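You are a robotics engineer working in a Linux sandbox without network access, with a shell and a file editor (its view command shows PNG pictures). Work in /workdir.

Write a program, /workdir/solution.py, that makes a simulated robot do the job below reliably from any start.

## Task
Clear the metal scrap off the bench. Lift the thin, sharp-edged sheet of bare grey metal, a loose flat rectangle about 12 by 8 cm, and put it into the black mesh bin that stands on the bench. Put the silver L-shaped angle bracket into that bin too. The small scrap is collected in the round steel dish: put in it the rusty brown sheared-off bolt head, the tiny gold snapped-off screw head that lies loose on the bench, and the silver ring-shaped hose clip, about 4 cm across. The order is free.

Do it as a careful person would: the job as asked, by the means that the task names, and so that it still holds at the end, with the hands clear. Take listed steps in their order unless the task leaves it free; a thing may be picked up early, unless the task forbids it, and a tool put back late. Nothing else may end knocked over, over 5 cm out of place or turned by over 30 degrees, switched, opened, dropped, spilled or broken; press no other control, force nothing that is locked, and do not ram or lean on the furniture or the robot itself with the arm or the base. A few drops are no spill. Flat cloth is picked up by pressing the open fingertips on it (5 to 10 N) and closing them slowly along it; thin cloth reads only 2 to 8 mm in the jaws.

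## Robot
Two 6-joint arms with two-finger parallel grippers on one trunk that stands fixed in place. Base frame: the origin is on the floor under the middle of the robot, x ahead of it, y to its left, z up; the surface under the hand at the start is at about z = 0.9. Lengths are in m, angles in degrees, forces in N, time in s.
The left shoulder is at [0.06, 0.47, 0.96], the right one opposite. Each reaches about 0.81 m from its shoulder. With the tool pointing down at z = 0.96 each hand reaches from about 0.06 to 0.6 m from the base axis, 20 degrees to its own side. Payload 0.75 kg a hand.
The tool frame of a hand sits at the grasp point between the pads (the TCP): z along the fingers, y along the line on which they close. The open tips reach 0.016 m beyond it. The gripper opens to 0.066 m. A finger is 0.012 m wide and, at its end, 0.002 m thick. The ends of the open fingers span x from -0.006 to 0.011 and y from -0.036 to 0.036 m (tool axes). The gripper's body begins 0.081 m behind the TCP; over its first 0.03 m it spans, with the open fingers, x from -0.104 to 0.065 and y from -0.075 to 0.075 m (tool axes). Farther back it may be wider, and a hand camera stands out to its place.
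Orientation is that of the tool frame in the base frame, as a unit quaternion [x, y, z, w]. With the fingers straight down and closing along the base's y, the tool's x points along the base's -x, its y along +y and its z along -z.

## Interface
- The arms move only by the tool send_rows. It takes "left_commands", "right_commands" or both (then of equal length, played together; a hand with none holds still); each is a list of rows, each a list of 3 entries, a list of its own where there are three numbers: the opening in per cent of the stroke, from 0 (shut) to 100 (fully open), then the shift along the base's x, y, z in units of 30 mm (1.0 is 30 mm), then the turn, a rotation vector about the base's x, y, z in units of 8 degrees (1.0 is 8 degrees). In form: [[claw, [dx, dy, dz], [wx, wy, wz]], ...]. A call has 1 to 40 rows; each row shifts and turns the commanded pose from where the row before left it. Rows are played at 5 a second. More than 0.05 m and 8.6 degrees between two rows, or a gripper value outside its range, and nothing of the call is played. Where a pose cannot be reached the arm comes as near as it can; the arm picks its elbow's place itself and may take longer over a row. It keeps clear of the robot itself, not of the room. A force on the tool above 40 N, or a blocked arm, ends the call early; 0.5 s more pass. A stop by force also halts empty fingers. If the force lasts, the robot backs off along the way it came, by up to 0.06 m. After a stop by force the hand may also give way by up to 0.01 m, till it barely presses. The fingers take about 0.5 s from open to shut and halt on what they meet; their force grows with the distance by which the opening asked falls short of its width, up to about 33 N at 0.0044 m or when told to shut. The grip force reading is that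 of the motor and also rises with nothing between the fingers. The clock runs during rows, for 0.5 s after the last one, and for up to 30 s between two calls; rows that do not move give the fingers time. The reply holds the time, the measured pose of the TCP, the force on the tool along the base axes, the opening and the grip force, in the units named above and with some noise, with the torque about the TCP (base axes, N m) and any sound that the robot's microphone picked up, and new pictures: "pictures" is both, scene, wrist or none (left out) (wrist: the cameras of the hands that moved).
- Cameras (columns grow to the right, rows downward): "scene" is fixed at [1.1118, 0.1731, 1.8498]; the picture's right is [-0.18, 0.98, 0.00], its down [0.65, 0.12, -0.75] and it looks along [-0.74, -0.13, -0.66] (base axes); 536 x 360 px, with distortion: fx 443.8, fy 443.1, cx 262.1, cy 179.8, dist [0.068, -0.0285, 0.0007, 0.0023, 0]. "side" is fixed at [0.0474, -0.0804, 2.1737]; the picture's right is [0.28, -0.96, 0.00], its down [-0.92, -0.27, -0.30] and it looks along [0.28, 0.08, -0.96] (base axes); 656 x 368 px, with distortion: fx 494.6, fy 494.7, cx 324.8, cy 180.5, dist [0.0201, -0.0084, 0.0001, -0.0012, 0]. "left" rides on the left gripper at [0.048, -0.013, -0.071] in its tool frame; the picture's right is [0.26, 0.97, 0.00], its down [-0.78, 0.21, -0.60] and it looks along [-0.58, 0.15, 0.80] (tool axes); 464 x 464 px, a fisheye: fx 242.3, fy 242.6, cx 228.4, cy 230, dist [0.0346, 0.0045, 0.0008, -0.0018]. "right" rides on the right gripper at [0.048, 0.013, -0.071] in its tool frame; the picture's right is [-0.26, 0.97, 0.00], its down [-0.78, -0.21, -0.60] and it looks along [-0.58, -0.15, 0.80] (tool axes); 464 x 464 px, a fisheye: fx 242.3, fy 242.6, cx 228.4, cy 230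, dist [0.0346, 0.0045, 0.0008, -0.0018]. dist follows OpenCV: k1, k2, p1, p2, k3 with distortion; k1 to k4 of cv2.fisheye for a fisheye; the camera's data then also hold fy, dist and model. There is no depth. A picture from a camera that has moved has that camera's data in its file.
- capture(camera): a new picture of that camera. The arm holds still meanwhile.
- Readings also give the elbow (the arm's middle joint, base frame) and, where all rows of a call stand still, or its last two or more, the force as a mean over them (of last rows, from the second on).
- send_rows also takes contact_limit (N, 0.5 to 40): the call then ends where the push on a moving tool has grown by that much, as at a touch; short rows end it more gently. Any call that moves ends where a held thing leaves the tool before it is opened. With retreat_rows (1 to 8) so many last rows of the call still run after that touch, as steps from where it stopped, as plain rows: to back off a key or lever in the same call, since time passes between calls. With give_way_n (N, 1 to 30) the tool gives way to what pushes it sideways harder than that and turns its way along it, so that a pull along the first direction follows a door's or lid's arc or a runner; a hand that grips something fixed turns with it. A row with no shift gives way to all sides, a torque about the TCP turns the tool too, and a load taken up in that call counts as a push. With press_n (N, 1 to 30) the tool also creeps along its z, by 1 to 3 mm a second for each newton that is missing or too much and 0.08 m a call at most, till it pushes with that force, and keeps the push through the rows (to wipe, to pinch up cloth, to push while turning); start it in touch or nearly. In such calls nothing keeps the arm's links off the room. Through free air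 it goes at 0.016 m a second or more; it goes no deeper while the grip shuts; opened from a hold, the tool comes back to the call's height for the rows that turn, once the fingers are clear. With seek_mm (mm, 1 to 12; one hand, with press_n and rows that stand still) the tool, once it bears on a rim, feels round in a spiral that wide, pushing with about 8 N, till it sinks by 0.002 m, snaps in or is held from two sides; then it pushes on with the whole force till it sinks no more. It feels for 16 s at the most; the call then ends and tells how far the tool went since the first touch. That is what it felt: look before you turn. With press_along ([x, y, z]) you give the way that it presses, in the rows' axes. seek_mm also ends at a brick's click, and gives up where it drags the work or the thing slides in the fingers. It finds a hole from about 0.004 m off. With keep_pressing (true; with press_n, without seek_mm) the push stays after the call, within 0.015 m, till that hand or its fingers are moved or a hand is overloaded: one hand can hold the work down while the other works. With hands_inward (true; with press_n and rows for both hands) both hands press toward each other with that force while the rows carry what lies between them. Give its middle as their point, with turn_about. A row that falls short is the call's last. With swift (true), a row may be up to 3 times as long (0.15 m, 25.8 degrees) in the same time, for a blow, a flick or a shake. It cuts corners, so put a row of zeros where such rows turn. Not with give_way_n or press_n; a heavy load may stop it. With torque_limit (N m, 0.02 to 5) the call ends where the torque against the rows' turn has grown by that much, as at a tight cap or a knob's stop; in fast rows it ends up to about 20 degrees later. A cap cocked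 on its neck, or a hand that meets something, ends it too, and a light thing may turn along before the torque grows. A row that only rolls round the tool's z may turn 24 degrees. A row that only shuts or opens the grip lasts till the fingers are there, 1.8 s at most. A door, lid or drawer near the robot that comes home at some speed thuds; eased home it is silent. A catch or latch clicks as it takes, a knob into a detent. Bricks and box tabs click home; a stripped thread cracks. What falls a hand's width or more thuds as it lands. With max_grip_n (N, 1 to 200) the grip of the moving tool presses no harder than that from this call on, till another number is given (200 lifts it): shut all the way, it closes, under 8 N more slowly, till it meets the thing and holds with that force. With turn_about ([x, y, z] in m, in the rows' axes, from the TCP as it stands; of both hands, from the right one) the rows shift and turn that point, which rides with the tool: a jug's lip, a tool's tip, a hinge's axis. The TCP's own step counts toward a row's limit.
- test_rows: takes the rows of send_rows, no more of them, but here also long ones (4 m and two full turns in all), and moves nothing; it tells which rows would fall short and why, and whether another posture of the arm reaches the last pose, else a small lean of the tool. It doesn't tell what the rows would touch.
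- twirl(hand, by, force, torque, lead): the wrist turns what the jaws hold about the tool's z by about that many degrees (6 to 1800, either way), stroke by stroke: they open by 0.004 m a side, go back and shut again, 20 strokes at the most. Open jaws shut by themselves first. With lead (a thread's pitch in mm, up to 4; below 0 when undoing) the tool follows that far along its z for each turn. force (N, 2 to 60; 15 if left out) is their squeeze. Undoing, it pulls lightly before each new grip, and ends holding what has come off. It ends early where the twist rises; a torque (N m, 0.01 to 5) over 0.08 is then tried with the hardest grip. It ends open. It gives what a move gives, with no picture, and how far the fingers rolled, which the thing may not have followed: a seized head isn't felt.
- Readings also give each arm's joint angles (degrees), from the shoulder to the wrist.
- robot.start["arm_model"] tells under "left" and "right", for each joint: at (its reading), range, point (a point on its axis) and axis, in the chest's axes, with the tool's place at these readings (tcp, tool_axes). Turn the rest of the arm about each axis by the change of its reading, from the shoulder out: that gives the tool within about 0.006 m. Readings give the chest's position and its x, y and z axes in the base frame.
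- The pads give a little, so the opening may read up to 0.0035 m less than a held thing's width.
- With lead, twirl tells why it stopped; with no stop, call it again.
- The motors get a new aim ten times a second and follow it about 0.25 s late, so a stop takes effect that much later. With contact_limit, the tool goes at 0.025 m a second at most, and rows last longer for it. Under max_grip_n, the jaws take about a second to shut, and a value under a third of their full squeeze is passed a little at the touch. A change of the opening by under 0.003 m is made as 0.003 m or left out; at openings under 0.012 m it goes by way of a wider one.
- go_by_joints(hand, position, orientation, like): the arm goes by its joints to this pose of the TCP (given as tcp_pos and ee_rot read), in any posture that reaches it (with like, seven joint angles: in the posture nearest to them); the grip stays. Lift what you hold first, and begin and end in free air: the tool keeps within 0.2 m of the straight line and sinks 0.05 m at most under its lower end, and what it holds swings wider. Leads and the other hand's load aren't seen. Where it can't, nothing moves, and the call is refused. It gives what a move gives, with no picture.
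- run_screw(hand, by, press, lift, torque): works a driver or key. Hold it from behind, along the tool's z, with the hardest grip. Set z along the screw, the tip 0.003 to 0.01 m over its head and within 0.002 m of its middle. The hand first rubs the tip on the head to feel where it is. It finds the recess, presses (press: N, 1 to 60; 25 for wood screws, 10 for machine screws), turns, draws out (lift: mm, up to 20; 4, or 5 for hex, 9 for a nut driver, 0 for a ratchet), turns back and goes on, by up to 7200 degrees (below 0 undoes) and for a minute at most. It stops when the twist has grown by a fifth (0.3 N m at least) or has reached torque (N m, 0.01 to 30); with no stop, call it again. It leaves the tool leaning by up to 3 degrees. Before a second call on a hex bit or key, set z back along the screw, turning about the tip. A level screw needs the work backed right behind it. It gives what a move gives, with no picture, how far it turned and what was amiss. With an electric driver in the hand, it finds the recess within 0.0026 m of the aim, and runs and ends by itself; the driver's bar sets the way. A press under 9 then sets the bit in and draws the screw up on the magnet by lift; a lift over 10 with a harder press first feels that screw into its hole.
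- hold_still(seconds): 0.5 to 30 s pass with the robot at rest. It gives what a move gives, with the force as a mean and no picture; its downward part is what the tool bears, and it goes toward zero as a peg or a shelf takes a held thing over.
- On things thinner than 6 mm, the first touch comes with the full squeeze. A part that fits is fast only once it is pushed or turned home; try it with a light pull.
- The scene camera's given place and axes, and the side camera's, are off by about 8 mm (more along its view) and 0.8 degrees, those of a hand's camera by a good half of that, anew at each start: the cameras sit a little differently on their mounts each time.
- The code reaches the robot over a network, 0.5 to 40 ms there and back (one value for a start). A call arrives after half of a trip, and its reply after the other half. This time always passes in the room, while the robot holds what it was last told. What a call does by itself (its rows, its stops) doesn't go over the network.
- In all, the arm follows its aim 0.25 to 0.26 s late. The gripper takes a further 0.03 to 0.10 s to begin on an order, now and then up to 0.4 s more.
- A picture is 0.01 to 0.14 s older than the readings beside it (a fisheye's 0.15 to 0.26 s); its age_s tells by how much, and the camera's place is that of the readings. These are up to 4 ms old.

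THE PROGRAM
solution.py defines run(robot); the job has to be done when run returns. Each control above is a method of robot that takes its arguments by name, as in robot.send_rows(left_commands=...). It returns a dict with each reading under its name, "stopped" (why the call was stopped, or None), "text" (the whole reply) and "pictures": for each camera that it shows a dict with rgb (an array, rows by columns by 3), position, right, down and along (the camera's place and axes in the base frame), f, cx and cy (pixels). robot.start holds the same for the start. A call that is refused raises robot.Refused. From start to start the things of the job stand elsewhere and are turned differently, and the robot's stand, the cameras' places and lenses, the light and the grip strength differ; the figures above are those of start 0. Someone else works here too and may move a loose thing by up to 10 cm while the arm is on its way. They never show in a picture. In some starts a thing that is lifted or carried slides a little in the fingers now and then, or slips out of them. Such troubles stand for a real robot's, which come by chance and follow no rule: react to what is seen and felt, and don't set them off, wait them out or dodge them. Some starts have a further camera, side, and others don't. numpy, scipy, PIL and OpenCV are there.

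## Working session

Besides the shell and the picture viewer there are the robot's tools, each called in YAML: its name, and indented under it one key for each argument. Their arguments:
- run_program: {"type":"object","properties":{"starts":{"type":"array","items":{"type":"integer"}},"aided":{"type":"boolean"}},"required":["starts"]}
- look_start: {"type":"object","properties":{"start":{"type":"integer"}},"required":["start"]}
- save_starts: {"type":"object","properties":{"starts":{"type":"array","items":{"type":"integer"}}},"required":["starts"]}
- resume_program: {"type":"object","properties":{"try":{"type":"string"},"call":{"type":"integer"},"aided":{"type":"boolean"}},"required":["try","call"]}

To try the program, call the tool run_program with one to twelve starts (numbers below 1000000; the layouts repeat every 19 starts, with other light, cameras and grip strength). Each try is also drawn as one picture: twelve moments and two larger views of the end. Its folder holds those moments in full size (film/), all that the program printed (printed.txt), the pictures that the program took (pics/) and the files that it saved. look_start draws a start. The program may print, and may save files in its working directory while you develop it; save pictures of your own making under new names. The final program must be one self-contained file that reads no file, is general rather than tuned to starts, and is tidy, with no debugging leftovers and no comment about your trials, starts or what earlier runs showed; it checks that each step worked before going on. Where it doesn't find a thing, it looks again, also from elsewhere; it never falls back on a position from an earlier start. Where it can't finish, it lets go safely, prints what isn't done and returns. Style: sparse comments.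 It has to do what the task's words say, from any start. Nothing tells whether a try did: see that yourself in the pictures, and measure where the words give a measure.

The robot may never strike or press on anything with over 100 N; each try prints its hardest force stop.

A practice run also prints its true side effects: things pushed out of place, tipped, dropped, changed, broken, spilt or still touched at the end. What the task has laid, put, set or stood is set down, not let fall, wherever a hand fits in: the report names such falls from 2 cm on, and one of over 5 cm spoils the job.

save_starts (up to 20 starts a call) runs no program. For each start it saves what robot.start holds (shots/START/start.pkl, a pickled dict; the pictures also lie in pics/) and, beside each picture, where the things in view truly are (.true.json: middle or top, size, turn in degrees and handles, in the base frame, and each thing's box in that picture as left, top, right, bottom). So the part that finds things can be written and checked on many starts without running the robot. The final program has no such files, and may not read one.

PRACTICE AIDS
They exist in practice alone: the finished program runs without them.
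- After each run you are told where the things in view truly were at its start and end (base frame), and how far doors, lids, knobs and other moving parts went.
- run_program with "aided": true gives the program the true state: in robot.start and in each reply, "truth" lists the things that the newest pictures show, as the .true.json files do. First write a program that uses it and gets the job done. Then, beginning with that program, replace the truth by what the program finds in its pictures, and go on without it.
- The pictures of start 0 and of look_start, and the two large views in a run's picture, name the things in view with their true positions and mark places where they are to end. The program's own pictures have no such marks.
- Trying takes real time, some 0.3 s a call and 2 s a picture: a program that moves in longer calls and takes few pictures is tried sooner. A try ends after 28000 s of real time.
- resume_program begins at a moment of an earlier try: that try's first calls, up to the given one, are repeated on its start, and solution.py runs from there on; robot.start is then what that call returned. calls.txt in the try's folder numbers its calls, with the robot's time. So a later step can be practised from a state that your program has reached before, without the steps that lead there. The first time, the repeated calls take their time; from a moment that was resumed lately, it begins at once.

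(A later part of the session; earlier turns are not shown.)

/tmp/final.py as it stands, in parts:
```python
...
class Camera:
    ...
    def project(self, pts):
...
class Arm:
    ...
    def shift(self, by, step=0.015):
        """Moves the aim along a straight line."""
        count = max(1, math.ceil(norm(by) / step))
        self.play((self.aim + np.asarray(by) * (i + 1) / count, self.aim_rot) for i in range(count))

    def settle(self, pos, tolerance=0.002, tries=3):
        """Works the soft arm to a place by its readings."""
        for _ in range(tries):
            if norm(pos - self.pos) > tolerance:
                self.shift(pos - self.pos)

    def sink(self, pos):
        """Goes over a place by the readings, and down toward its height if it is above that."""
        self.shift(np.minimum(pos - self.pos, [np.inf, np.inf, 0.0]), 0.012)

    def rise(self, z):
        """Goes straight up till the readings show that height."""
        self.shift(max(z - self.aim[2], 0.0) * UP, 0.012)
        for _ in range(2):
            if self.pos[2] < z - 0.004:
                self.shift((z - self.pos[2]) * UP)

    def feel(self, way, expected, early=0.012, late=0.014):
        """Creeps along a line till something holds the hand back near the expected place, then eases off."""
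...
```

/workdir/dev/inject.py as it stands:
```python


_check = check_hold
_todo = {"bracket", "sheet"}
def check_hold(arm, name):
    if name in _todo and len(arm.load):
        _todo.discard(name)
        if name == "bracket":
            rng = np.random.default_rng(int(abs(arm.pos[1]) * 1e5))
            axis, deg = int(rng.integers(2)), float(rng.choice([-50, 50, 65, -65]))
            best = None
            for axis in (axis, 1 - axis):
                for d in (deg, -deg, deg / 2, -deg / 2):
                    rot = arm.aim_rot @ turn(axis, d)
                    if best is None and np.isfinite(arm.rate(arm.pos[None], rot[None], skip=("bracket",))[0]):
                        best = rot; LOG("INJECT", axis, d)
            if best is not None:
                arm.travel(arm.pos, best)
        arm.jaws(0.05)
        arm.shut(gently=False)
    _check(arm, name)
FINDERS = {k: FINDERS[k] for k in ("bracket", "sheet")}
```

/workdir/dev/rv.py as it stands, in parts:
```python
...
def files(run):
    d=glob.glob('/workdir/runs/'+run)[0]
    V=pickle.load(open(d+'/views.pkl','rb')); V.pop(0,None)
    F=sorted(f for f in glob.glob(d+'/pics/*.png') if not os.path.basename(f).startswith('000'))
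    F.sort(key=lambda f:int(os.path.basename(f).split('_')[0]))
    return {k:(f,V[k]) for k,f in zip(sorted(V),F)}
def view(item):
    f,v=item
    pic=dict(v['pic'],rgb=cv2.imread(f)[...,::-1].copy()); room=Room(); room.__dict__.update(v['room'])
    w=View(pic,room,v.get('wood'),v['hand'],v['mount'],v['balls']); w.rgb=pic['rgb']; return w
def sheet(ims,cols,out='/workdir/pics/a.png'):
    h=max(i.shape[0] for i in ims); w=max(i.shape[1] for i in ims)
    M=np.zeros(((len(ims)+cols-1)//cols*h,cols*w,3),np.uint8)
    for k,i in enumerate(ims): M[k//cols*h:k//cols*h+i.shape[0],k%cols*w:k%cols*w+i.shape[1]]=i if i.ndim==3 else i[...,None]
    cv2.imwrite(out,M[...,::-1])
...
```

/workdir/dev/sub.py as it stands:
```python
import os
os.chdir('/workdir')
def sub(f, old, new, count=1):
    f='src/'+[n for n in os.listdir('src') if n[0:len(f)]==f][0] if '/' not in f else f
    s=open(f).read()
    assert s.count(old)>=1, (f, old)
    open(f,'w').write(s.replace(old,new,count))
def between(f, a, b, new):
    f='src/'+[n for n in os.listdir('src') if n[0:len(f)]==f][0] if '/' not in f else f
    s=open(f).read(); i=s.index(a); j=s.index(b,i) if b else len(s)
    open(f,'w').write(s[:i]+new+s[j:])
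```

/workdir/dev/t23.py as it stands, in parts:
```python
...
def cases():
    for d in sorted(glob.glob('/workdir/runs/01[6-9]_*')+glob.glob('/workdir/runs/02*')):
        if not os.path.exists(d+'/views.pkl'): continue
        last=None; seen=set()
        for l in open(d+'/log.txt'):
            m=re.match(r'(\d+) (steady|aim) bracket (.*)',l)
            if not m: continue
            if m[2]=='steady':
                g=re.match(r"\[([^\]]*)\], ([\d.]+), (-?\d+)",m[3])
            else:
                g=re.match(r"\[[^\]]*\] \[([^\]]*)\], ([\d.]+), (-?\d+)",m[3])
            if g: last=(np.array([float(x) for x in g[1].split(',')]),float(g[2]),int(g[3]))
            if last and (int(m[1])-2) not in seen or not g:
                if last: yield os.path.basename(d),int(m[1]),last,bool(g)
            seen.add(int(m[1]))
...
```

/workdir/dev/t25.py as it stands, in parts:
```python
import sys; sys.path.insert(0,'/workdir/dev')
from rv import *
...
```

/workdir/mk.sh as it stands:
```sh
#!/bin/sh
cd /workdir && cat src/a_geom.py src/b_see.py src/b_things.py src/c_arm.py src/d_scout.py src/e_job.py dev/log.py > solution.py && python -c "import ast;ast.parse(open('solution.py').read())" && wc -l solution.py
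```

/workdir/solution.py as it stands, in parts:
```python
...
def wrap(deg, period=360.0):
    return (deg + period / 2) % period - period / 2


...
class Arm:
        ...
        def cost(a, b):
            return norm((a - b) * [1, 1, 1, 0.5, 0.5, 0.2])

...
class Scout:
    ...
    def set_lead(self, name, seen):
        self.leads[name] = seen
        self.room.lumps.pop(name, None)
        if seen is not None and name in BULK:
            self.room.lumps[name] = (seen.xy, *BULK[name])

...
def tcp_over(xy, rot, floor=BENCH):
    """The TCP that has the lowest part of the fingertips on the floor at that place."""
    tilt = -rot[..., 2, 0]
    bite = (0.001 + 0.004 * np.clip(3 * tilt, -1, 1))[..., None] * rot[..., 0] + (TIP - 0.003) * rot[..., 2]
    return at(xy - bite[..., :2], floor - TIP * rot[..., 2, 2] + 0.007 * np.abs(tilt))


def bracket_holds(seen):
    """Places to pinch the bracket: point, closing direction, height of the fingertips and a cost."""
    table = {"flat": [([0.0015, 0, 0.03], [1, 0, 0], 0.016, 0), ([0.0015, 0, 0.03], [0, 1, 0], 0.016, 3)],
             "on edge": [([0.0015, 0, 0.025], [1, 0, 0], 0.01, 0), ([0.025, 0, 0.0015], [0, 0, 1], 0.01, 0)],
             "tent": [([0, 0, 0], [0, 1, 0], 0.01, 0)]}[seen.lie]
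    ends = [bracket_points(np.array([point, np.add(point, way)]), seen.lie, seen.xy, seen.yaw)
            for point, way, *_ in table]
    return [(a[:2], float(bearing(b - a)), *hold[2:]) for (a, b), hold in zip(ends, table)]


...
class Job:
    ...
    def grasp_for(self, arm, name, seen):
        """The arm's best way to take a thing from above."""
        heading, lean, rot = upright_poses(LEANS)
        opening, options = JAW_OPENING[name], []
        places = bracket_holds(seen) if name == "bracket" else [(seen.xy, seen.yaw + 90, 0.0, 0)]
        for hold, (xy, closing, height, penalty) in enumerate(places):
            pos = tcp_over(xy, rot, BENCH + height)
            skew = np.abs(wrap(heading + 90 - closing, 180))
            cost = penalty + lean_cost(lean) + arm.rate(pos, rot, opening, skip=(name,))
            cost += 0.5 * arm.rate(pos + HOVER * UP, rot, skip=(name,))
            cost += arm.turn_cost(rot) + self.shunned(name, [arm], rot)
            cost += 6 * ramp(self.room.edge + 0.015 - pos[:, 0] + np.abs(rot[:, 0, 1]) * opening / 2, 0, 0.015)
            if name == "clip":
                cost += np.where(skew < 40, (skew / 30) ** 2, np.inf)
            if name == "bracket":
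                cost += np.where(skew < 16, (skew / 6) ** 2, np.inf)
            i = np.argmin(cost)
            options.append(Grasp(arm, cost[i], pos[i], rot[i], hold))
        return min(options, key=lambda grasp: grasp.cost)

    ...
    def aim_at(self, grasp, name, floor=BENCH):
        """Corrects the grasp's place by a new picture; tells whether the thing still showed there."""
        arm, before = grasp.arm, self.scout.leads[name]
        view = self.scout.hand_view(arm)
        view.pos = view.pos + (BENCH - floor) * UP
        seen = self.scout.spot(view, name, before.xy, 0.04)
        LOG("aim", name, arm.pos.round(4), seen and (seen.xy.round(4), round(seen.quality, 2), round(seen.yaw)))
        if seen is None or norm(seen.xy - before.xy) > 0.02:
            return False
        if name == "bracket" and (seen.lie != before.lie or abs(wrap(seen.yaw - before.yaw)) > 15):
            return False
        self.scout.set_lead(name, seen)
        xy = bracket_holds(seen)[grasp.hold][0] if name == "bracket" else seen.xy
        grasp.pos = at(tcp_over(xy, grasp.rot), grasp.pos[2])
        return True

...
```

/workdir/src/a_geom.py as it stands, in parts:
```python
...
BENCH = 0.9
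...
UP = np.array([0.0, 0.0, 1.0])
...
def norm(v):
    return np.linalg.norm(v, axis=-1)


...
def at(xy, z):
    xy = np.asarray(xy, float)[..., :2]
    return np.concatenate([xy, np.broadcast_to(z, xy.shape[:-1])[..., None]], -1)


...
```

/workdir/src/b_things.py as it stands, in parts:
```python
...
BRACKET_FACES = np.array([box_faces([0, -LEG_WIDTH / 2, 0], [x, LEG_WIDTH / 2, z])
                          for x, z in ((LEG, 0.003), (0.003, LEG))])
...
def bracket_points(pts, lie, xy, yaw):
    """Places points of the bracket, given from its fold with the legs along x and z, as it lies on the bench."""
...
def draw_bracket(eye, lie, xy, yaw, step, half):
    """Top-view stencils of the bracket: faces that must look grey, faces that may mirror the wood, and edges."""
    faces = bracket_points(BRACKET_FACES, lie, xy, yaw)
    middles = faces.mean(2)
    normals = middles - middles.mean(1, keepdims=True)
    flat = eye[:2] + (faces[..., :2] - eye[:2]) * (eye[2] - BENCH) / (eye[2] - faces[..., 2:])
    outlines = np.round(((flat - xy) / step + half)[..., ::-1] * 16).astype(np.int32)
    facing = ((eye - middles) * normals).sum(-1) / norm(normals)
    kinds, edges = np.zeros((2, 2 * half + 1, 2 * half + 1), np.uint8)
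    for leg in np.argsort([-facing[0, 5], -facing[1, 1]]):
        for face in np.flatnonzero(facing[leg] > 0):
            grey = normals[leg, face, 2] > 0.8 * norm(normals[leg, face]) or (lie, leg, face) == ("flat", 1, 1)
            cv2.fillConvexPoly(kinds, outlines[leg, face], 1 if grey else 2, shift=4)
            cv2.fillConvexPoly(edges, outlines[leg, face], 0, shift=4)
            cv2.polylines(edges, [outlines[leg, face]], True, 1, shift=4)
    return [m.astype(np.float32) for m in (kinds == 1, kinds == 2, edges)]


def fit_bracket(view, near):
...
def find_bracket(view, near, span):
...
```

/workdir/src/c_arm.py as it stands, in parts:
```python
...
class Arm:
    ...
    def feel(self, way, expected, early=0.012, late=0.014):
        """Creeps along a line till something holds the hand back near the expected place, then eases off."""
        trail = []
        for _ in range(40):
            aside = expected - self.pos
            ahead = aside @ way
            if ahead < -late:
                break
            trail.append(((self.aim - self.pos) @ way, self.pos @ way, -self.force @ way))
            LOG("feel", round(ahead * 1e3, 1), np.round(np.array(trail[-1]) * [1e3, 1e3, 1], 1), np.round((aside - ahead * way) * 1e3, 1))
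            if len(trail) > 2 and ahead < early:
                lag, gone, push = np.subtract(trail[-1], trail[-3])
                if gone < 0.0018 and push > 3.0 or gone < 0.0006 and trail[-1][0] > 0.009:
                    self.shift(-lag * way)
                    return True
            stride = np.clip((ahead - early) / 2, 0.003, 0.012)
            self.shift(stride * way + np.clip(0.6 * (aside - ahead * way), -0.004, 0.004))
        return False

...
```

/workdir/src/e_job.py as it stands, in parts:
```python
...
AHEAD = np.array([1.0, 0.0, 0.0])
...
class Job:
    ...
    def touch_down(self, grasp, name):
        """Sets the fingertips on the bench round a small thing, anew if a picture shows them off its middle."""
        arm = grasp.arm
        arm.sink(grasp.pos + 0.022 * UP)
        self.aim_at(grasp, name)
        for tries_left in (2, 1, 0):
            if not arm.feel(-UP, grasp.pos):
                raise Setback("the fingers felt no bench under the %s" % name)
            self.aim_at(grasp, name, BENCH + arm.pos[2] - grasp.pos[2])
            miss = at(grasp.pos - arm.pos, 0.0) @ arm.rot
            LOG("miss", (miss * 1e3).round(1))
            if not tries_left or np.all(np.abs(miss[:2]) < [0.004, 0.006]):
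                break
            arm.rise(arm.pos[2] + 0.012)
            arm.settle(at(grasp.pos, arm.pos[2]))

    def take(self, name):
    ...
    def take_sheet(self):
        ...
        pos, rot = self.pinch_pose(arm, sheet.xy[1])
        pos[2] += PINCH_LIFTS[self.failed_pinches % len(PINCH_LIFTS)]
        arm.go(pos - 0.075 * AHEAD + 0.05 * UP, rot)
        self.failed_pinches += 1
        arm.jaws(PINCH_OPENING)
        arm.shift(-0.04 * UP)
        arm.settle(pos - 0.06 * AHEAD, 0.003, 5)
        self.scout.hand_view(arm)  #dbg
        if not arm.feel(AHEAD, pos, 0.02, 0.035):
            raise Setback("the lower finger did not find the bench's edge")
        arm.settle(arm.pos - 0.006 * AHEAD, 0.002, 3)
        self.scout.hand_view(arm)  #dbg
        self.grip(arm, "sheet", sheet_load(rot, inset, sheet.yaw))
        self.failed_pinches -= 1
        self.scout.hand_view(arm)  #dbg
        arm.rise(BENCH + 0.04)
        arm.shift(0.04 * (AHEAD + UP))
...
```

```bash
cd /workdir && python - <<'EOF'
import sys; sys.path.insert(0,'/workdir/dev')
from sub import *
between('c','            if len(trail) > 2 and ahead < early:','            stride = np.clip','''            if len(trail) > 2:
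                lag, gone, push = np.subtract(trail[-1], trail[-3])
                touched = gone < 0.0018 and push > 3.0 or gone < 0.0006 and trail[-1][0] > 0.009
                blocked = gone < 0.005 and push > 5.0 and trail[-1][2] > 21.0
                if blocked or touched and ahead < early:
                    self.shift(-lag * way)
                    return ahead < early
''')
sub('c','''"""Creeps along a line till something holds the hand back near the expected place, then eases off."""''','''"""Creeps along a line till something holds the hand back, eases off, and tells if that was where expected."""''')
sub('e','arm.feel(AHEAD, pos, 0.02, 0.035)','arm.feel(AHEAD, pos, 0.035, 0.035)')
sub('e','''            arm.rise(arm.pos[2] + 0.012)
            arm.settle(at(grasp.pos, arm.pos[2]))
''','''            arm.rise(grasp.pos[2] + 0.035)
            arm.sink(grasp.pos + 0.022 * UP)
''')
EOF
grep "^[0-9]" runs/021_start308/log.txt | grep -v "check bin\|^[0-9]* $\|feel\|drag\|sheet\|eased" | cut -c1-130 | head -70; python - <<'EOF'
import sys; sys.path.insert(0,'/workdir/dev')
from rv import *
F=files('021_start308'); print(sorted(F))
EOF
```

```text
0 wood [0.182 0.313 5.082]
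0 wood [0.219 0.301 4.826]
0 wood [0.305 0.389 4.84 ]
0 wood [0.214 0.323 4.933]
0 hover bracket right 0.8 [ 0.487 -0.433  0.932] 0.0 -45.0 0
3 steady bracket [ 0.5087, -0.4358], 0.89, 39, 'flat'
5 steady bracket [ 0.5086, -0.4357], 0.89, 39, 'flat'
10 aim bracket [ 0.488  -0.4515  0.9795] [ 0.5088, -0.4377], 0.87, 39
15 gentle 0.002 [-0.8  0.1  5.4]
16 grip bracket 0.0017 [-3.1 -0.7  2.6]
18 INJECT 1 -65.0
20 SOUND heard thud
21 PRINT Setback: the bracket slipped out of the fingers.
25 search right [ 0.47 -0.5   1.07] {}
28 search right [ 0.47 -0.5   1.07] {}
32 search left [0.39 0.1  1.07] {}
36 search right [ 0.32 -0.3   1.07] {'bracket': [ 0.481, -0.379], 0.66}
36 hover bracket right 5.3 [ 0.502 -0.388  0.933] 20.0 -105.0 0
39 steady bracket [ 0.5206, -0.3875], 0.58, -27, 'flat'
41 steady bracket [ 0.5165, -0.3856], 0.55, 153, 'flat'
43 steady bracket [ 0.5205, -0.3876], 0.59, -24, 'flat'
45 steady bracket [ 0.5204, -0.3877], 0.59, -22, 'flat'
50 aim bracket [ 0.4939 -0.3805  0.9665] [ 0.5252, -0.3896], 0.49, -18
55 gentle 0.051 [ 1.6 -0.5  6.6]
55 PRINT Setback: the jaws missed the bracket.
62 search left [0.39 0.4  1.07] {'bracket': [ 0.525, -0.39 ], 0.49}
66 search right [ 0.54 -0.5   1.07] {'bracket': [ 0.525, -0.39 ], 0.49}
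69 search right [ 0.32 -0.    1.07] {'bracket': [ 0.525, -0.39 ], 0.49}
73 search left [0.47 0.5  1.07] {'bracket': [ 0.525, -0.39 ], 0.49}
76 search left [0.47 0.2  1.07] {'bracket': [ 0.525, -0.39 ], 0.49}
80 search right [ 0.39 -0.4   1.07] {'bracket': [ 0.525, -0.39 ], 0.49}
80 hover bracket right 11.4 [ 0.502 -0.384  0.933] 20.0 -105.0 0
83 steady bracket [ 0.5011, -0.3798], 0.56, -18, 'flat'
85 steady bracket [ 0.501 , -0.3798], 0.57, -18, 'flat'
86 hover bracket right 10.6 [ 0.478 -0.376  0.933] 30.0 -105.0 0
89 steady bracket None
91 steady bracket None
93 steady bracket None
95 steady bracket None
97 steady bracket None
97 PRINT Setback: the bracket is not where it was seen.
100 search right [ 0.39 -0.4   1.07] {}
103 search right [ 0.47 -0.5   1.07] {}
107 search left [0.39 0.1  1.07] {}
110 search left [0.39 0.4  1.07] {}
114 search right [ 0.32 -0.3   1.07] {'bracket': [ 0.469, -0.375], 0.74}
117 search right [ 0.54 -0.5   1.07] {'bracket': [ 0.469, -0.375], 0.74}
120 search right [ 0.32 -0.    1.07] {'bracket': [ 0.469, -0.375], 0.74}
124 search left [0.47 0.5  1.07] {'bracket': [ 0.469, -0.375], 0.74}
127 search left [0.47 0.2  1.07] {'bracket': [ 0.469, -0.375], 0.74}
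127 hover bracket right 13.6 [ 0.447 -0.368  0.933] 28.0 68.0 0
131 steady bracket None
133 steady bracket None
135 steady bracket None
137 steady bracket None
139 steady bracket None
139 PRINT Setback: the bracket is not where it was seen.
139 pinch at right -0.18
241 gentle 0.0028 [0.6 2.4 0.4]
253 pinch at right -0.04
354 gentle 0.0028 [ 0.6 -1.1 -0.2]
365 bin [ 0.511 -0.207  1.327] [ 0.551 -0.183  1.247] 60.0 [ 0.559 -0.178]
368 release [-0.008 -0.003  0.013] [0.05  0.392 0.27 ]
369 SOUND heard thud
375 search right [ 0.31 -0.3   1.07] {'bracket': [ 0.459, -0.374], 0.63}
379 search left [0.46 0.3  1.07] {'bracket': [ 0.459, -0.374], 0.63}
382 search left [0.39 0.1  1.07] {'bracket': [ 0.459, -0.374], 0.63}
386 search right [ 0.46 -0.5   1.07] {'bracket': [ 0.459, -0.374], 0.63}
390 search left [0.39 0.5  1.07] {'bracket': [ 0.459, -0.374], 0.63}
394 search right [ 0.39 -0.4   1.07] {'bracket': [ 0.459, -0.374], 0.63}
[3, 5, 6, 10, 25, 28, 32, 36, 39, 41, 43, 45, 46, 50, 62, 66, 69, 73, 76, 80, 83, 85, 86, 89, 91, 93, 95, 97, 100, 103, 107, 110, 114, 117, 120, 124, 127, 131, 133, 135, 137, 139, 142, 144, 147, 149, 175, 177, 180, 182, 208, 210, 216, 240, 244, 253, 256, 258, 261, 263, 288, 290, 292, 295, 297, 321, 323, 329, 353, 357, 361, 366, 375, 379, 382, 386, 390, 394, 398, 402, 406, 408, 410, 412, 414, 417, 420, 424, 428, 431, 435, 438, 442, 445, 449, 453, 457, 461, 464, 468, 470, 471, 474, 476, 478, 480, 481, 485, 496, 500, 504, 508, 512, 516, 520, 523, 525, 527, 529, 531, 534, 537, 541, 544, 548, 551, 554, 558, 561, 565, 569, 573, 577, 581, 584, 586, 588, 590, 591, 595, 597]
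```

```bash
cd /workdir && python dev/rv.py 4 0.8 0 021_start308:25,28,36,39,50,83,89,114,131,375,406,468
```

```text
(no output)
```

View /workdir/pics/a.png

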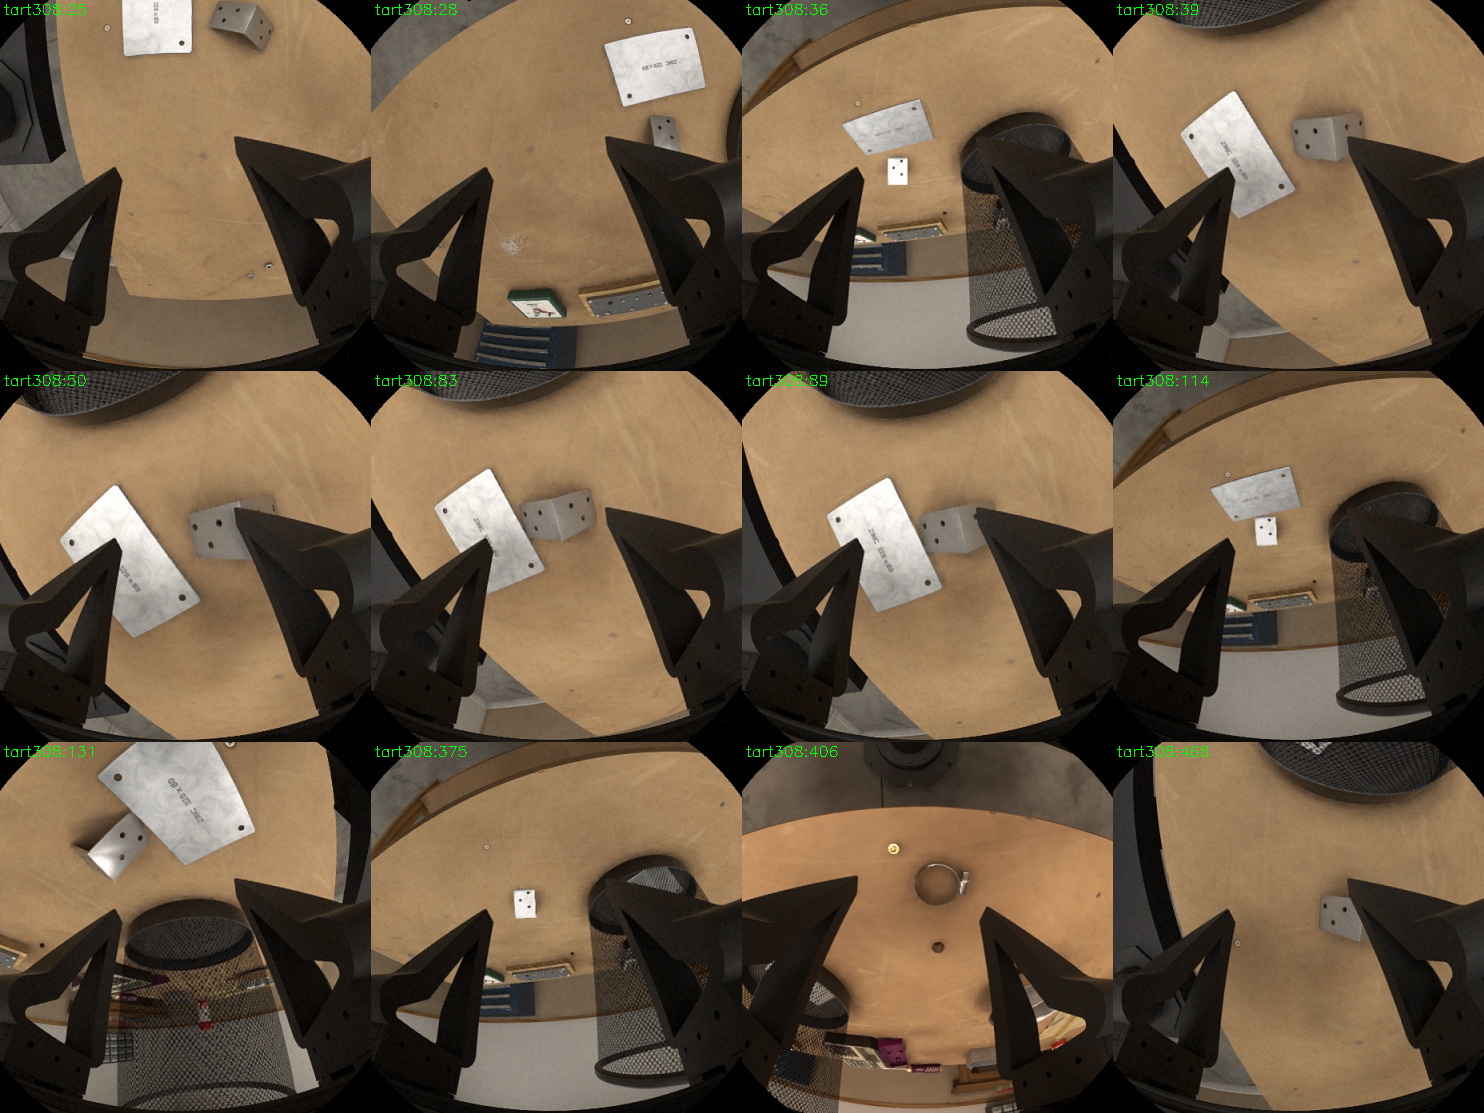

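```bash
cd /workdir && python - <<'EOF'
import sys; sys.path.insert(0,'/workdir/dev')
from sub import *
sub('b_t','> 0.8 * norm(normals[leg, face])','> 0.6 * norm(normals[leg, face])')
EOF
cat > dev/t27.py <<'EOF'
import sys; sys.path.insert(0,'/workdir/dev')
from rv import *
np.seterr(invalid='ignore')
ims=[]
for a in sys.argv[1:]:
  run,xy,ks=a.split(':'); F=files(run); near=np.array(eval(xy))
  for k in map(int,ks.split(',')):
    v=view(F[k]); r=find_bracket(v,near,0.1)
    f=max(r,key=lambda s:s.quality) if r else fit_bracket(v,near)
    print(run,k,len(r),f.xy,f.yaw,f.lie,round(f.quality,2),np.round(f.info,2))
    S=2; im=cv2.resize(v.rgb,None,fx=S,fy=S,interpolation=cv2.INTER_CUBIC)
    for face in bracket_points(BRACKET_FACES,f.lie,f.xy,f.yaw).reshape(-1,4,3): cv2.polylines(im,[(v.project(face)*S).astype(np.int32)],True,(255,0,0),1)
    im=cv2.getRectSubPix(im,(300,300),tuple((v.project(at(f.xy,BENCH+0.01))*S).tolist())); cv2.putText(im,f'{run[-3:]}:{k} {f.lie} {f.quality:.2f}',(3,14),0,0.5,(0,255,0),1); ims.append(im)
sheet(ims,5)
EOF
python dev/t27.py 021_start308:0.49,-0.38:25,28,36,39,50,83,89,114,131,375,468,474,485,586,595
```

```text
021_start308 25 1 [ 0.524 -0.378] -21.0 tent 0.73 [473.51   0.75   0.85   1.     2.  ]
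021_start308 28 0 [ 0.51 -0.37] 90.0 flat 0.17 [119.69   0.68   0.52   0.63   0.  ]
021_start308 36 2 [ 0.492 -0.382] 162.0 tent 0.83 [734.21   0.88   0.89   1.     2.  ]
021_start308 39 1 [ 0.526 -0.388] 159.0 tent 0.79 [445.09   0.81   0.88   1.     2.  ]
021_start308 50 0 [ 0.46 -0.39] 90.0 tent 0.27 [581.57   0.96   0.65   0.65   2.  ]
021_start308 83 1 [ 0.498 -0.378] -15.0 tent 0.74 [550.07   0.83   0.82   1.     2.  ]
021_start308 89 0 [ 0.48  -0.374] 166.5 tent 0.16 [437.74   0.92   0.61   0.52   2.  ]
021_start308 114 1 [ 0.468 -0.374] 165.0 tent 0.86 [651.96   0.94   0.89   1.     2.  ]
021_start308 131 1 [ 0.51  -0.374] -16.5 tent 0.85 [736.99   0.89   0.9    1.     2.  ]
021_start308 375 2 [ 0.47  -0.374] 165.0 tent 0.84 [730.12   0.88   0.9    1.     2.  ]
021_start308 468 1 [ 0.492 -0.376] -27.0 flat 0.44 [205.06   0.69   0.68   0.88   0.  ]
021_start308 474 1 [ 0.496 -0.376] -15.0 flat 0.61 [216.86   0.74   0.75   0.97   0.  ]
021_start308 485 1 [ 0.496 -0.38 ] -27.0 flat 0.5 [164.68   0.64   0.65   0.98   0.  ]
021_start308 586 2 [ 0.462 -0.376] 165.0 tent 0.85 [651.09   0.85   0.93   1.     2.  ]
021_start308 595 2 [ 0.464 -0.378] 165.0 tent 0.91 [726.95   0.88   0.97   1.     2.  ]
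```

View /workdir/pics/a.png

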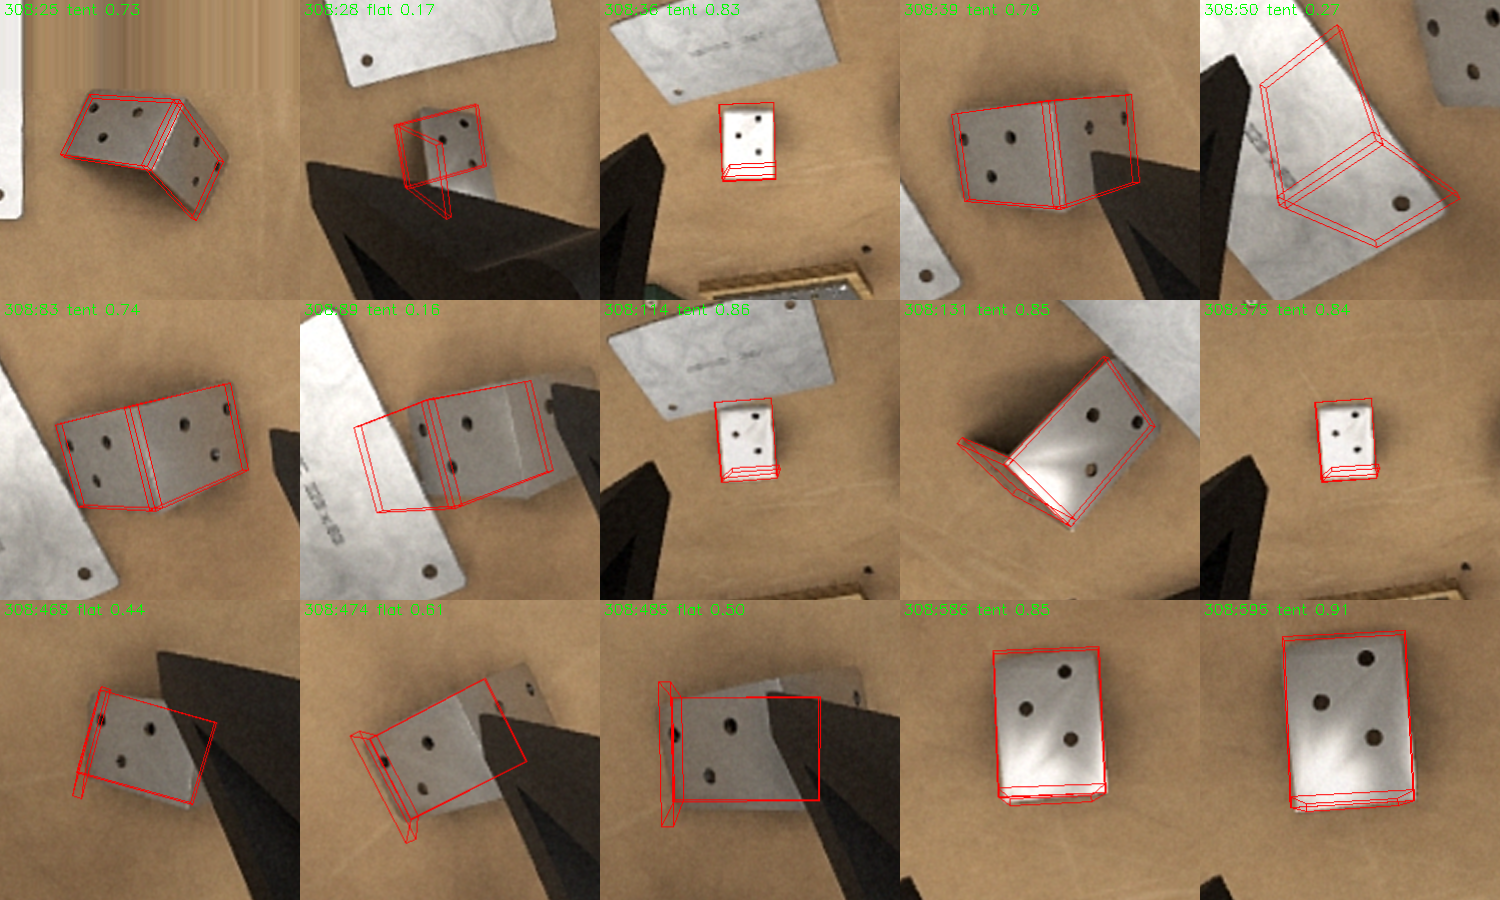

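```bash
cd /workdir && python - <<'EOF'
import sys; sys.path.insert(0,'/workdir/dev')
from sub import *
between('e','''        if seen is None or norm(seen.xy - before.xy) > 0.02:''','''        grasp.pos = at(tcp_over(xy''','''        if seen is None or seen.lie != before.lie:
            return False
        (xy, closing, *_), (old_xy, old_closing, *_) = (ways_to_hold(name, s)[grasp.hold] for s in (seen, before))
        if norm(xy - old_xy) > 0.02 or name == "bracket" and abs(wrap(closing - old_closing, 180)) > 15:
            return False
        self.scout.set_lead(name, seen)
''')
sub('e','''def bracket_holds(seen):
    """Places to pinch the bracket: point, closing direction, height of the fingertips and a cost."""
''','''def ways_to_hold(name, seen):
    """Places to pinch a thing from above: point, closing direction, height of the fingertips and a cost."""
    if name != "bracket":
        return [(seen.xy, seen.yaw + 90, 0.0, 0)]
''')
sub('e','''        places = bracket_holds(seen) if name == "bracket" else [(seen.xy, seen.yaw + 90, 0.0, 0)]
        for hold, (xy, closing, height, penalty) in enumerate(places):''','''        for hold, (xy, closing, height, penalty) in enumerate(ways_to_hold(name, seen)):''')
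EOF
grep -n "bracket_holds" src/*; sed -i "s#glob.glob('/workdir/runs/02\*')#glob.glob('/workdir/runs/020*')#" dev/t23.py; python dev/t23.py | grep -v "start196\|start139"; sed -i 's/FINDERS = {k: FINDERS\[k\] for k in ("bracket", "sheet")}/FINDERS = {k: FINDERS[k] for k in ("bracket", "sheet")}/' dev/inject.py; ./mk.sh && cat dev/inject.py >> solution.py
```

```text
128 10 [0.604 0.719 0.855]
1677 solution.py
```

run_program:
  starts: [308,310,306,309,311,312,316,317]
  aided: true

```text
start 308: the program ran to its end; ended at 352 s after 264 calls; force stops 0; side effects: none; picture: runs/022_start308/film.png
truly, at the start (base frame, m): box cover plate middle [0.43, -0.37, 0.901], turned -90.0 degrees; waste paper basket middle [0.556, -0.174, 1.045], turned 3.0 degrees; angle bracket middle [0.513, -0.444, 0.925], turned 41.0 degrees; sheared bolt head middle [0.449, 0.072, 0.905], turned -77.0 degrees; steel parts dish middle [0.549, 0.228, 0.921], turned 11.0 degrees; snapped screw head middle [0.333, 0.007, 0.904], turned -24.0 degrees; hose clip middle [0.367, 0.071, 0.906], turned 179.0 degrees
truly, at the end (base frame, m): box cover plate middle [0.552, -0.149, 0.905], turned -109.0 degrees; waste paper basket middle [0.556, -0.172, 1.045], turned 3.0 degrees; angle bracket middle [0.475, -0.168, 0.929], turned -97.0 degrees; sheared bolt head middle [0.449, 0.072, 0.905], turned -77.0 degrees; steel parts dish middle [0.549, 0.228, 0.921], turned 11.0 degrees; snapped screw head middle [0.333, 0.007, 0.904], turned -24.0 degrees; hose clip middle [0.367, 0.071, 0.906], turned 179.0 degrees
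truly, parts that move: clear bit cover turns from 0 (shut) to 200 (open) degrees: 200 at the start, 200 to 200 on the way, 200 at the end; gauge spindle turns from 0 (shut) to 122 (open) degrees: 0 at the start, 0 to 0 on the way, 0 at the end; red peak hand turns from 0 (shut) to 124 (open) degrees: 0 at the start, 0 to 0 on the way, 0 at the end
Setback: the bracket slipped out of the fingers.
Setback: the sheet slipped out of the fingers.
All the scrap is cleared.

start 310: the program ran to its end; ended at 347 s after 237 calls; force stops 1, the hardest at 40 N; side effects: none; picture: runs/022_start310/film.png
truly, at the start (base frame, m): box cover plate middle [0.38, -0.32, 0.901], turned -90.0 degrees; waste paper basket middle [0.53, -0.1, 1.045], turned -90.0 degrees; angle bracket middle [0.451, -0.339, 0.925], turned -162.0 degrees; sheared bolt head middle [0.382, 0.31, 0.905], turned 115.0 degrees; steel parts dish middle [0.499, 0.243, 0.921], turned -166.0 degrees; snapped screw head middle [0.261, -0.039, 0.904], turned 114.0 degrees; hose clip middle [0.37, 0.224, 0.906], turned -1.0 degrees
truly, at the end (base frame, m): box cover plate middle [0.56, -0.11, 0.905], turned 140.0 degrees; waste paper basket middle [0.533, -0.098, 1.045], turned -90.0 degrees; angle bracket middle [0.498, -0.038, 0.929], turned -36.0 degrees; sheared bolt head middle [0.382, 0.31, 0.905], turned 115.0 degrees; steel parts dish middle [0.499, 0.243, 0.921], turned -166.0 degrees; snapped screw head middle [0.261, -0.039, 0.904], turned 114.0 degrees; hose clip middle [0.37, 0.224, 0.906], turned -1.0 degrees
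truly, parts that move: gauge spindle turns from 0 (shut) to 122 (open) degrees: 0 at the start, 0 to 0 on the way, 0 at the end; red peak hand turns from 0 (shut) to 124 (open) degrees: 0 at the start, 0 to 0 on the way, 0 at the end; clear bit cover turns from 0 (shut) to 200 (open) degrees: 200 at the start, 200 to 200 on the way, 200 at the end
Setback: the bracket slipped out of the fingers.
Setback: the right arm did not get there (stopped in row 6 (right hand): the force on the tool passed its limit at 40 N (the readings are from after the stop); the commanded pose is now the measured one).
All the scrap is cleared.

start 306: the program ran to its end; ended at 344 s after 248 calls; force stops 0; side effects: none; picture: runs/022_start306/film.png
truly, at the start (base frame, m): box cover plate middle [0.38, -0.32, 0.901], turned -90.0 degrees; waste paper basket middle [0.53, -0.1, 1.045], turned -90.0 degrees; angle bracket middle [0.498, -0.466, 0.925], turned 122.0 degrees; sheared bolt head middle [0.334, 0.2, 0.905], turned -80.0 degrees; steel parts dish middle [0.487, 0.232, 0.921], turned 95.0 degrees; snapped screw head middle [0.322, -0.012, 0.904], turned -75.0 degrees; hose clip middle [0.309, 0.101, 0.906], turned 27.0 degrees
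truly, at the end (base frame, m): box cover plate middle [0.502, -0.098, 0.905], turned -40.0 degrees; waste paper basket middle [0.529, -0.1, 1.045], turned -90.0 degrees; angle bracket middle [0.527, -0.05, 0.921], turned 172.0 degrees; sheared bolt head middle [0.334, 0.2, 0.905], turned -80.0 degrees; steel parts dish middle [0.487, 0.232, 0.921], turned 95.0 degrees; snapped screw head middle [0.322, -0.012, 0.904], turned -75.0 degrees; hose clip middle [0.309, 0.101, 0.906], turned 27.0 degrees
truly, parts that move: gauge spindle turns from 0 (shut) to 122 (open) degrees: 0 at the start, 0 to 0 on the way, 0 at the end; clear bit cover turns from 0 (shut) to 200 (open) degrees: 200 at the start, 200 to 200 on the way, 200 at the end; red peak hand turns from 0 (shut) to 124 (open) degrees: 0 at the start, 0 to 0 on the way, 0 at the end
Setback: the bracket slipped out of the fingers.
Setback: the sheet slipped out of the fingers.
All the scrap is cleared.

start 309: the program ran to its end; ended at 555 s after 354 calls; force stops 0; side effects: none; picture: runs/022_start309/film.png
truly, at the start (base frame, m): box cover plate middle [0.43, -0.37, 0.901], turned -90.0 degrees; waste paper basket middle [0.568, -0.16, 1.045], turned -89.0 degrees; angle bracket middle [0.533, -0.491, 0.925], turned 1.0 degrees; sheared bolt head middle [0.404, 0.293, 0.905], turned -124.0 degrees; steel parts dish middle [0.521, 0.209, 0.921], turned -174.0 degrees; snapped screw head middle [0.353, -0.026, 0.904], turned 13.0 degrees; hose clip middle [0.342, 0.093, 0.906], turned 15.0 degrees
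truly, at the end (base frame, m): box cover plate middle [0.564, -0.158, 0.905], turned -63.0 degrees; waste paper basket middle [0.573, -0.154, 1.045], turned -90.0 degrees; angle bracket middle [0.542, -0.078, 0.929], turned 23.0 degrees; sheared bolt head middle [0.404, 0.293, 0.905], turned -124.0 degrees; steel parts dish middle [0.521, 0.209, 0.921], turned -174.0 degrees; snapped screw head middle [0.353, -0.026, 0.904], turned 13.0 degrees; hose clip middle [0.342, 0.093, 0.906], turned 15.0 degrees
truly, parts that move: clear bit cover turns from 0 (shut) to 200 (open) degrees: 200 at the start, 200 to 200 on the way, 200 at the end; gauge spindle turns from 0 (shut) to 122 (open) degrees: 0 at the start, 0 to 0 on the way, 0 at the end; red peak hand turns from 0 (shut) to 124 (open) degrees: 0 at the start, 0 to 0 on the way, 0 at the end; purple case lid turns from 0 (shut) to 191 (open) degrees: 190.6 at the start, 190.6 to 190.6 on the way, 190.6 at the end
Setback: the bracket slipped out of the fingers.
Setback: the bracket is not where it was seen.
Setback: the sheet slipped out of the fingers.
All the scrap is cleared.

start 311: the program ran to its end; ended at 354 s after 257 calls; force stops 0; side effects: none; picture: runs/022_start311/film.png
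truly, at the start (base frame, m): box cover plate middle [0.38, -0.12, 0.901], turned -90.0 degrees; waste paper basket middle [0.539, 0.08, 1.045], turned 86.0 degrees; angle bracket middle [0.478, -0.267, 0.925], turned 53.0 degrees; sheared bolt head middle [0.328, 0.363, 0.905], turned -74.0 degrees; steel parts dish middle [0.486, 0.419, 0.921], turned 78.0 degrees; snapped screw head middle [0.257, 0.205, 0.904], turned 16.0 degrees; hose clip middle [0.341, 0.175, 0.906], turned -48.0 degrees; ten millimetre washer middle [0.57, -0.615, 0.901], turned -65.0 degrees; ten millimetre nut middle [0.6, -0.565, 0.904], turned -90.0 degrees
truly, at the end (base frame, m): box cover plate middle [0.539, 0.08, 0.925], turned -100.0 degrees; waste paper basket middle [0.538, 0.08, 1.045], turned 86.0 degrees; angle bracket middle [0.534, 0.013, 0.91], turned -58.0 degrees; sheared bolt head middle [0.328, 0.363, 0.905], turned -74.0 degrees; steel parts dish middle [0.486, 0.419, 0.921], turned 78.0 degrees; hose clip middle [0.341, 0.175, 0.906], turned -48.0 degrees; ten millimetre washer middle [0.57, -0.615, 0.901], turned -65.0 degrees; ten millimetre nut middle [0.6, -0.565, 0.904], turned -90.0 degrees
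truly, parts that move: clear bit cover turns from 0 (shut) to 200 (open) degrees: 200 at the start, 200 to 200 on the way, 200 at the end; gauge spindle turns from 0 (shut) to 122 (open) degrees: 0 at the start, 0 to 0 on the way, 0 at the end; red peak hand turns from 0 (shut) to 124 (open) degrees: 0 at the start, 0 to 0 on the way, 0 at the end
Setback: the bracket slipped out of the fingers.
Setback: the sheet slipped out of the fingers.
All the scrap is cleared.

start 312: the program ran to its end; ended at 308 s after 219 calls; force stops 0; side effects: none; picture: runs/022_start312/film.png
truly, at the start (base frame, m): box cover plate middle [0.38, -0.32, 0.901], turned -90.0 degrees; waste paper basket middle [0.521, -0.111, 1.045], turned -98.0 degrees; angle bracket middle [0.397, -0.435, 0.925], turned -80.0 degrees; sheared bolt head middle [0.326, 0.24, 0.905], turned -19.0 degrees; steel parts dish middle [0.451, 0.299, 0.921], turned -33.0 degrees; snapped screw head middle [0.323, -0.097, 0.904], turned 148.0 degrees; hose clip middle [0.296, -0.002, 0.906], turned -12.0 degrees
truly, at the end (base frame, m): box cover plate middle [0.509, -0.081, 0.905], turned -127.0 degrees; waste paper basket middle [0.521, -0.109, 1.045], turned -97.0 degrees; angle bracket middle [0.494, -0.177, 0.929], turned -110.0 degrees; sheared bolt head middle [0.326, 0.24, 0.905], turned -19.0 degrees; steel parts dish middle [0.451, 0.299, 0.921], turned -33.0 degrees; snapped screw head middle [0.323, -0.097, 0.904], turned 148.0 degrees; hose clip middle [0.296, -0.002, 0.906], turned -12.0 degrees
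truly, parts that move: clear bit cover turns from 0 (shut) to 200 (open) degrees: 200 at the start, 200 to 200 on the way, 200 at the end
Setback: the bracket slipped out of the fingers.
Setback: the sheet slipped out of the fingers.
All the scrap is cleared.

start 316: the program ran to its end; ended at 397 s after 281 calls; force stops 0; side effects: none; picture: runs/022_start316/film.png
truly, at the start (base frame, m): box cover plate middle [0.38, -0.42, 0.901], turned -90.0 degrees; waste paper basket middle [0.53, -0.2, 1.045], turned -90.0 degrees; angle bracket middle [0.405, -0.581, 0.925], turned -41.0 degrees; sheared bolt head middle [0.291, 0.13, 0.905], turned -148.0 degrees; steel parts dish middle [0.455, 0.194, 0.921], turned -39.0 degrees; hose clip middle [0.443, 0.02, 0.906], turned -58.0 degrees
truly, at the end (base frame, m): box cover plate middle [0.521, -0.227, 0.905], turned 137.0 degrees; waste paper basket middle [0.531, -0.201, 1.045], turned -90.0 degrees; angle bracket middle [0.48, -0.15, 0.929], turned 29.0 degrees; sheared bolt head middle [0.291, 0.13, 0.905], turned -148.0 degrees; steel parts dish middle [0.455, 0.194, 0.921], turned -39.0 degrees; hose clip middle [0.443, 0.02, 0.906], turned -58.0 degrees
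truly, parts that move: clear bit cover turns from 0 (shut) to 200 (open) degrees: 200 at the start, 200 to 200 on the way, 200 at the end; gauge spindle turns from 0 (shut) to 122 (open) degrees: 0 at the start, 0 to 0 on the way, 0 at the end; red peak hand turns from 0 (shut) to 124 (open) degrees: 0 at the start, 0 to 0 on the way, 0 at the end; purple case lid turns from 0 (shut) to 191 (open) degrees: 190.6 at the start, 190.6 to 190.6 on the way, 190.6 at the end
Setback: the bracket slipped out of the fingers.
Setback: the sheet slipped out of the fingers.
All the scrap is cleared.

start 317: the program ran to its end; ended at 618 s after 384 calls; force stops 0; side effects: none; picture: runs/022_start317/film.png
truly, at the start (base frame, m): box cover plate middle [0.43, -0.37, 0.901], turned -90.0 degrees; waste paper basket middle [0.58, -0.15, 1.045], turned -90.0 degrees; angle bracket middle [0.509, -0.335, 0.925], turned 19.0 degrees; sheared bolt head middle [0.316, 0.213, 0.905], turned 163.0 degrees; steel parts dish middle [0.531, 0.233, 0.921], turned 26.0 degrees; snapped screw head middle [0.415, -0.118, 0.904], turned 166.0 degrees; hose clip middle [0.438, 0.09, 0.906], turned 171.0 degrees
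truly, at the end (base frame, m): box cover plate middle [0.585, -0.121, 0.905], turned -149.0 degrees; waste paper basket middle [0.581, -0.149, 1.045], turned -90.0 degrees; angle bracket middle [0.62, -0.181, 0.929], turned -105.0 degrees; sheared bolt head middle [0.316, 0.213, 0.905], turned 163.0 degrees; steel parts dish middle [0.531, 0.233, 0.921], turned 26.0 degrees; snapped screw head middle [0.415, -0.118, 0.904], turned 166.0 degrees; hose clip middle [0.438, 0.09, 0.906], turned 171.0 degrees
truly, parts that move: clear bit cover turns from 0 (shut) to 200 (open) degrees: 200 at the start, 200 to 200 on the way, 200 at the end; purple case lid turns from 0 (shut) to 191 (open) degrees: 190.6 at the start, 190.6 to 190.6 on the way, 190.6 at the end; gauge spindle turns from 0 (shut) to 122 (open) degrees: 0 at the start, 0 to 0 on the way, 0 at the end; red peak hand turns from 0 (shut) to 124 (open) degrees: 0 at the start, 0 to 0 on the way, 0 at the end
Setback: the bracket slipped out of the fingers.
Setback: the bracket is not where it was seen.
Setback: the bracket is not where it was seen.
Setback: the bracket is not where it was seen.
Setback: the sheet slipped out of the fingers.
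All the scrap is cleared.
```

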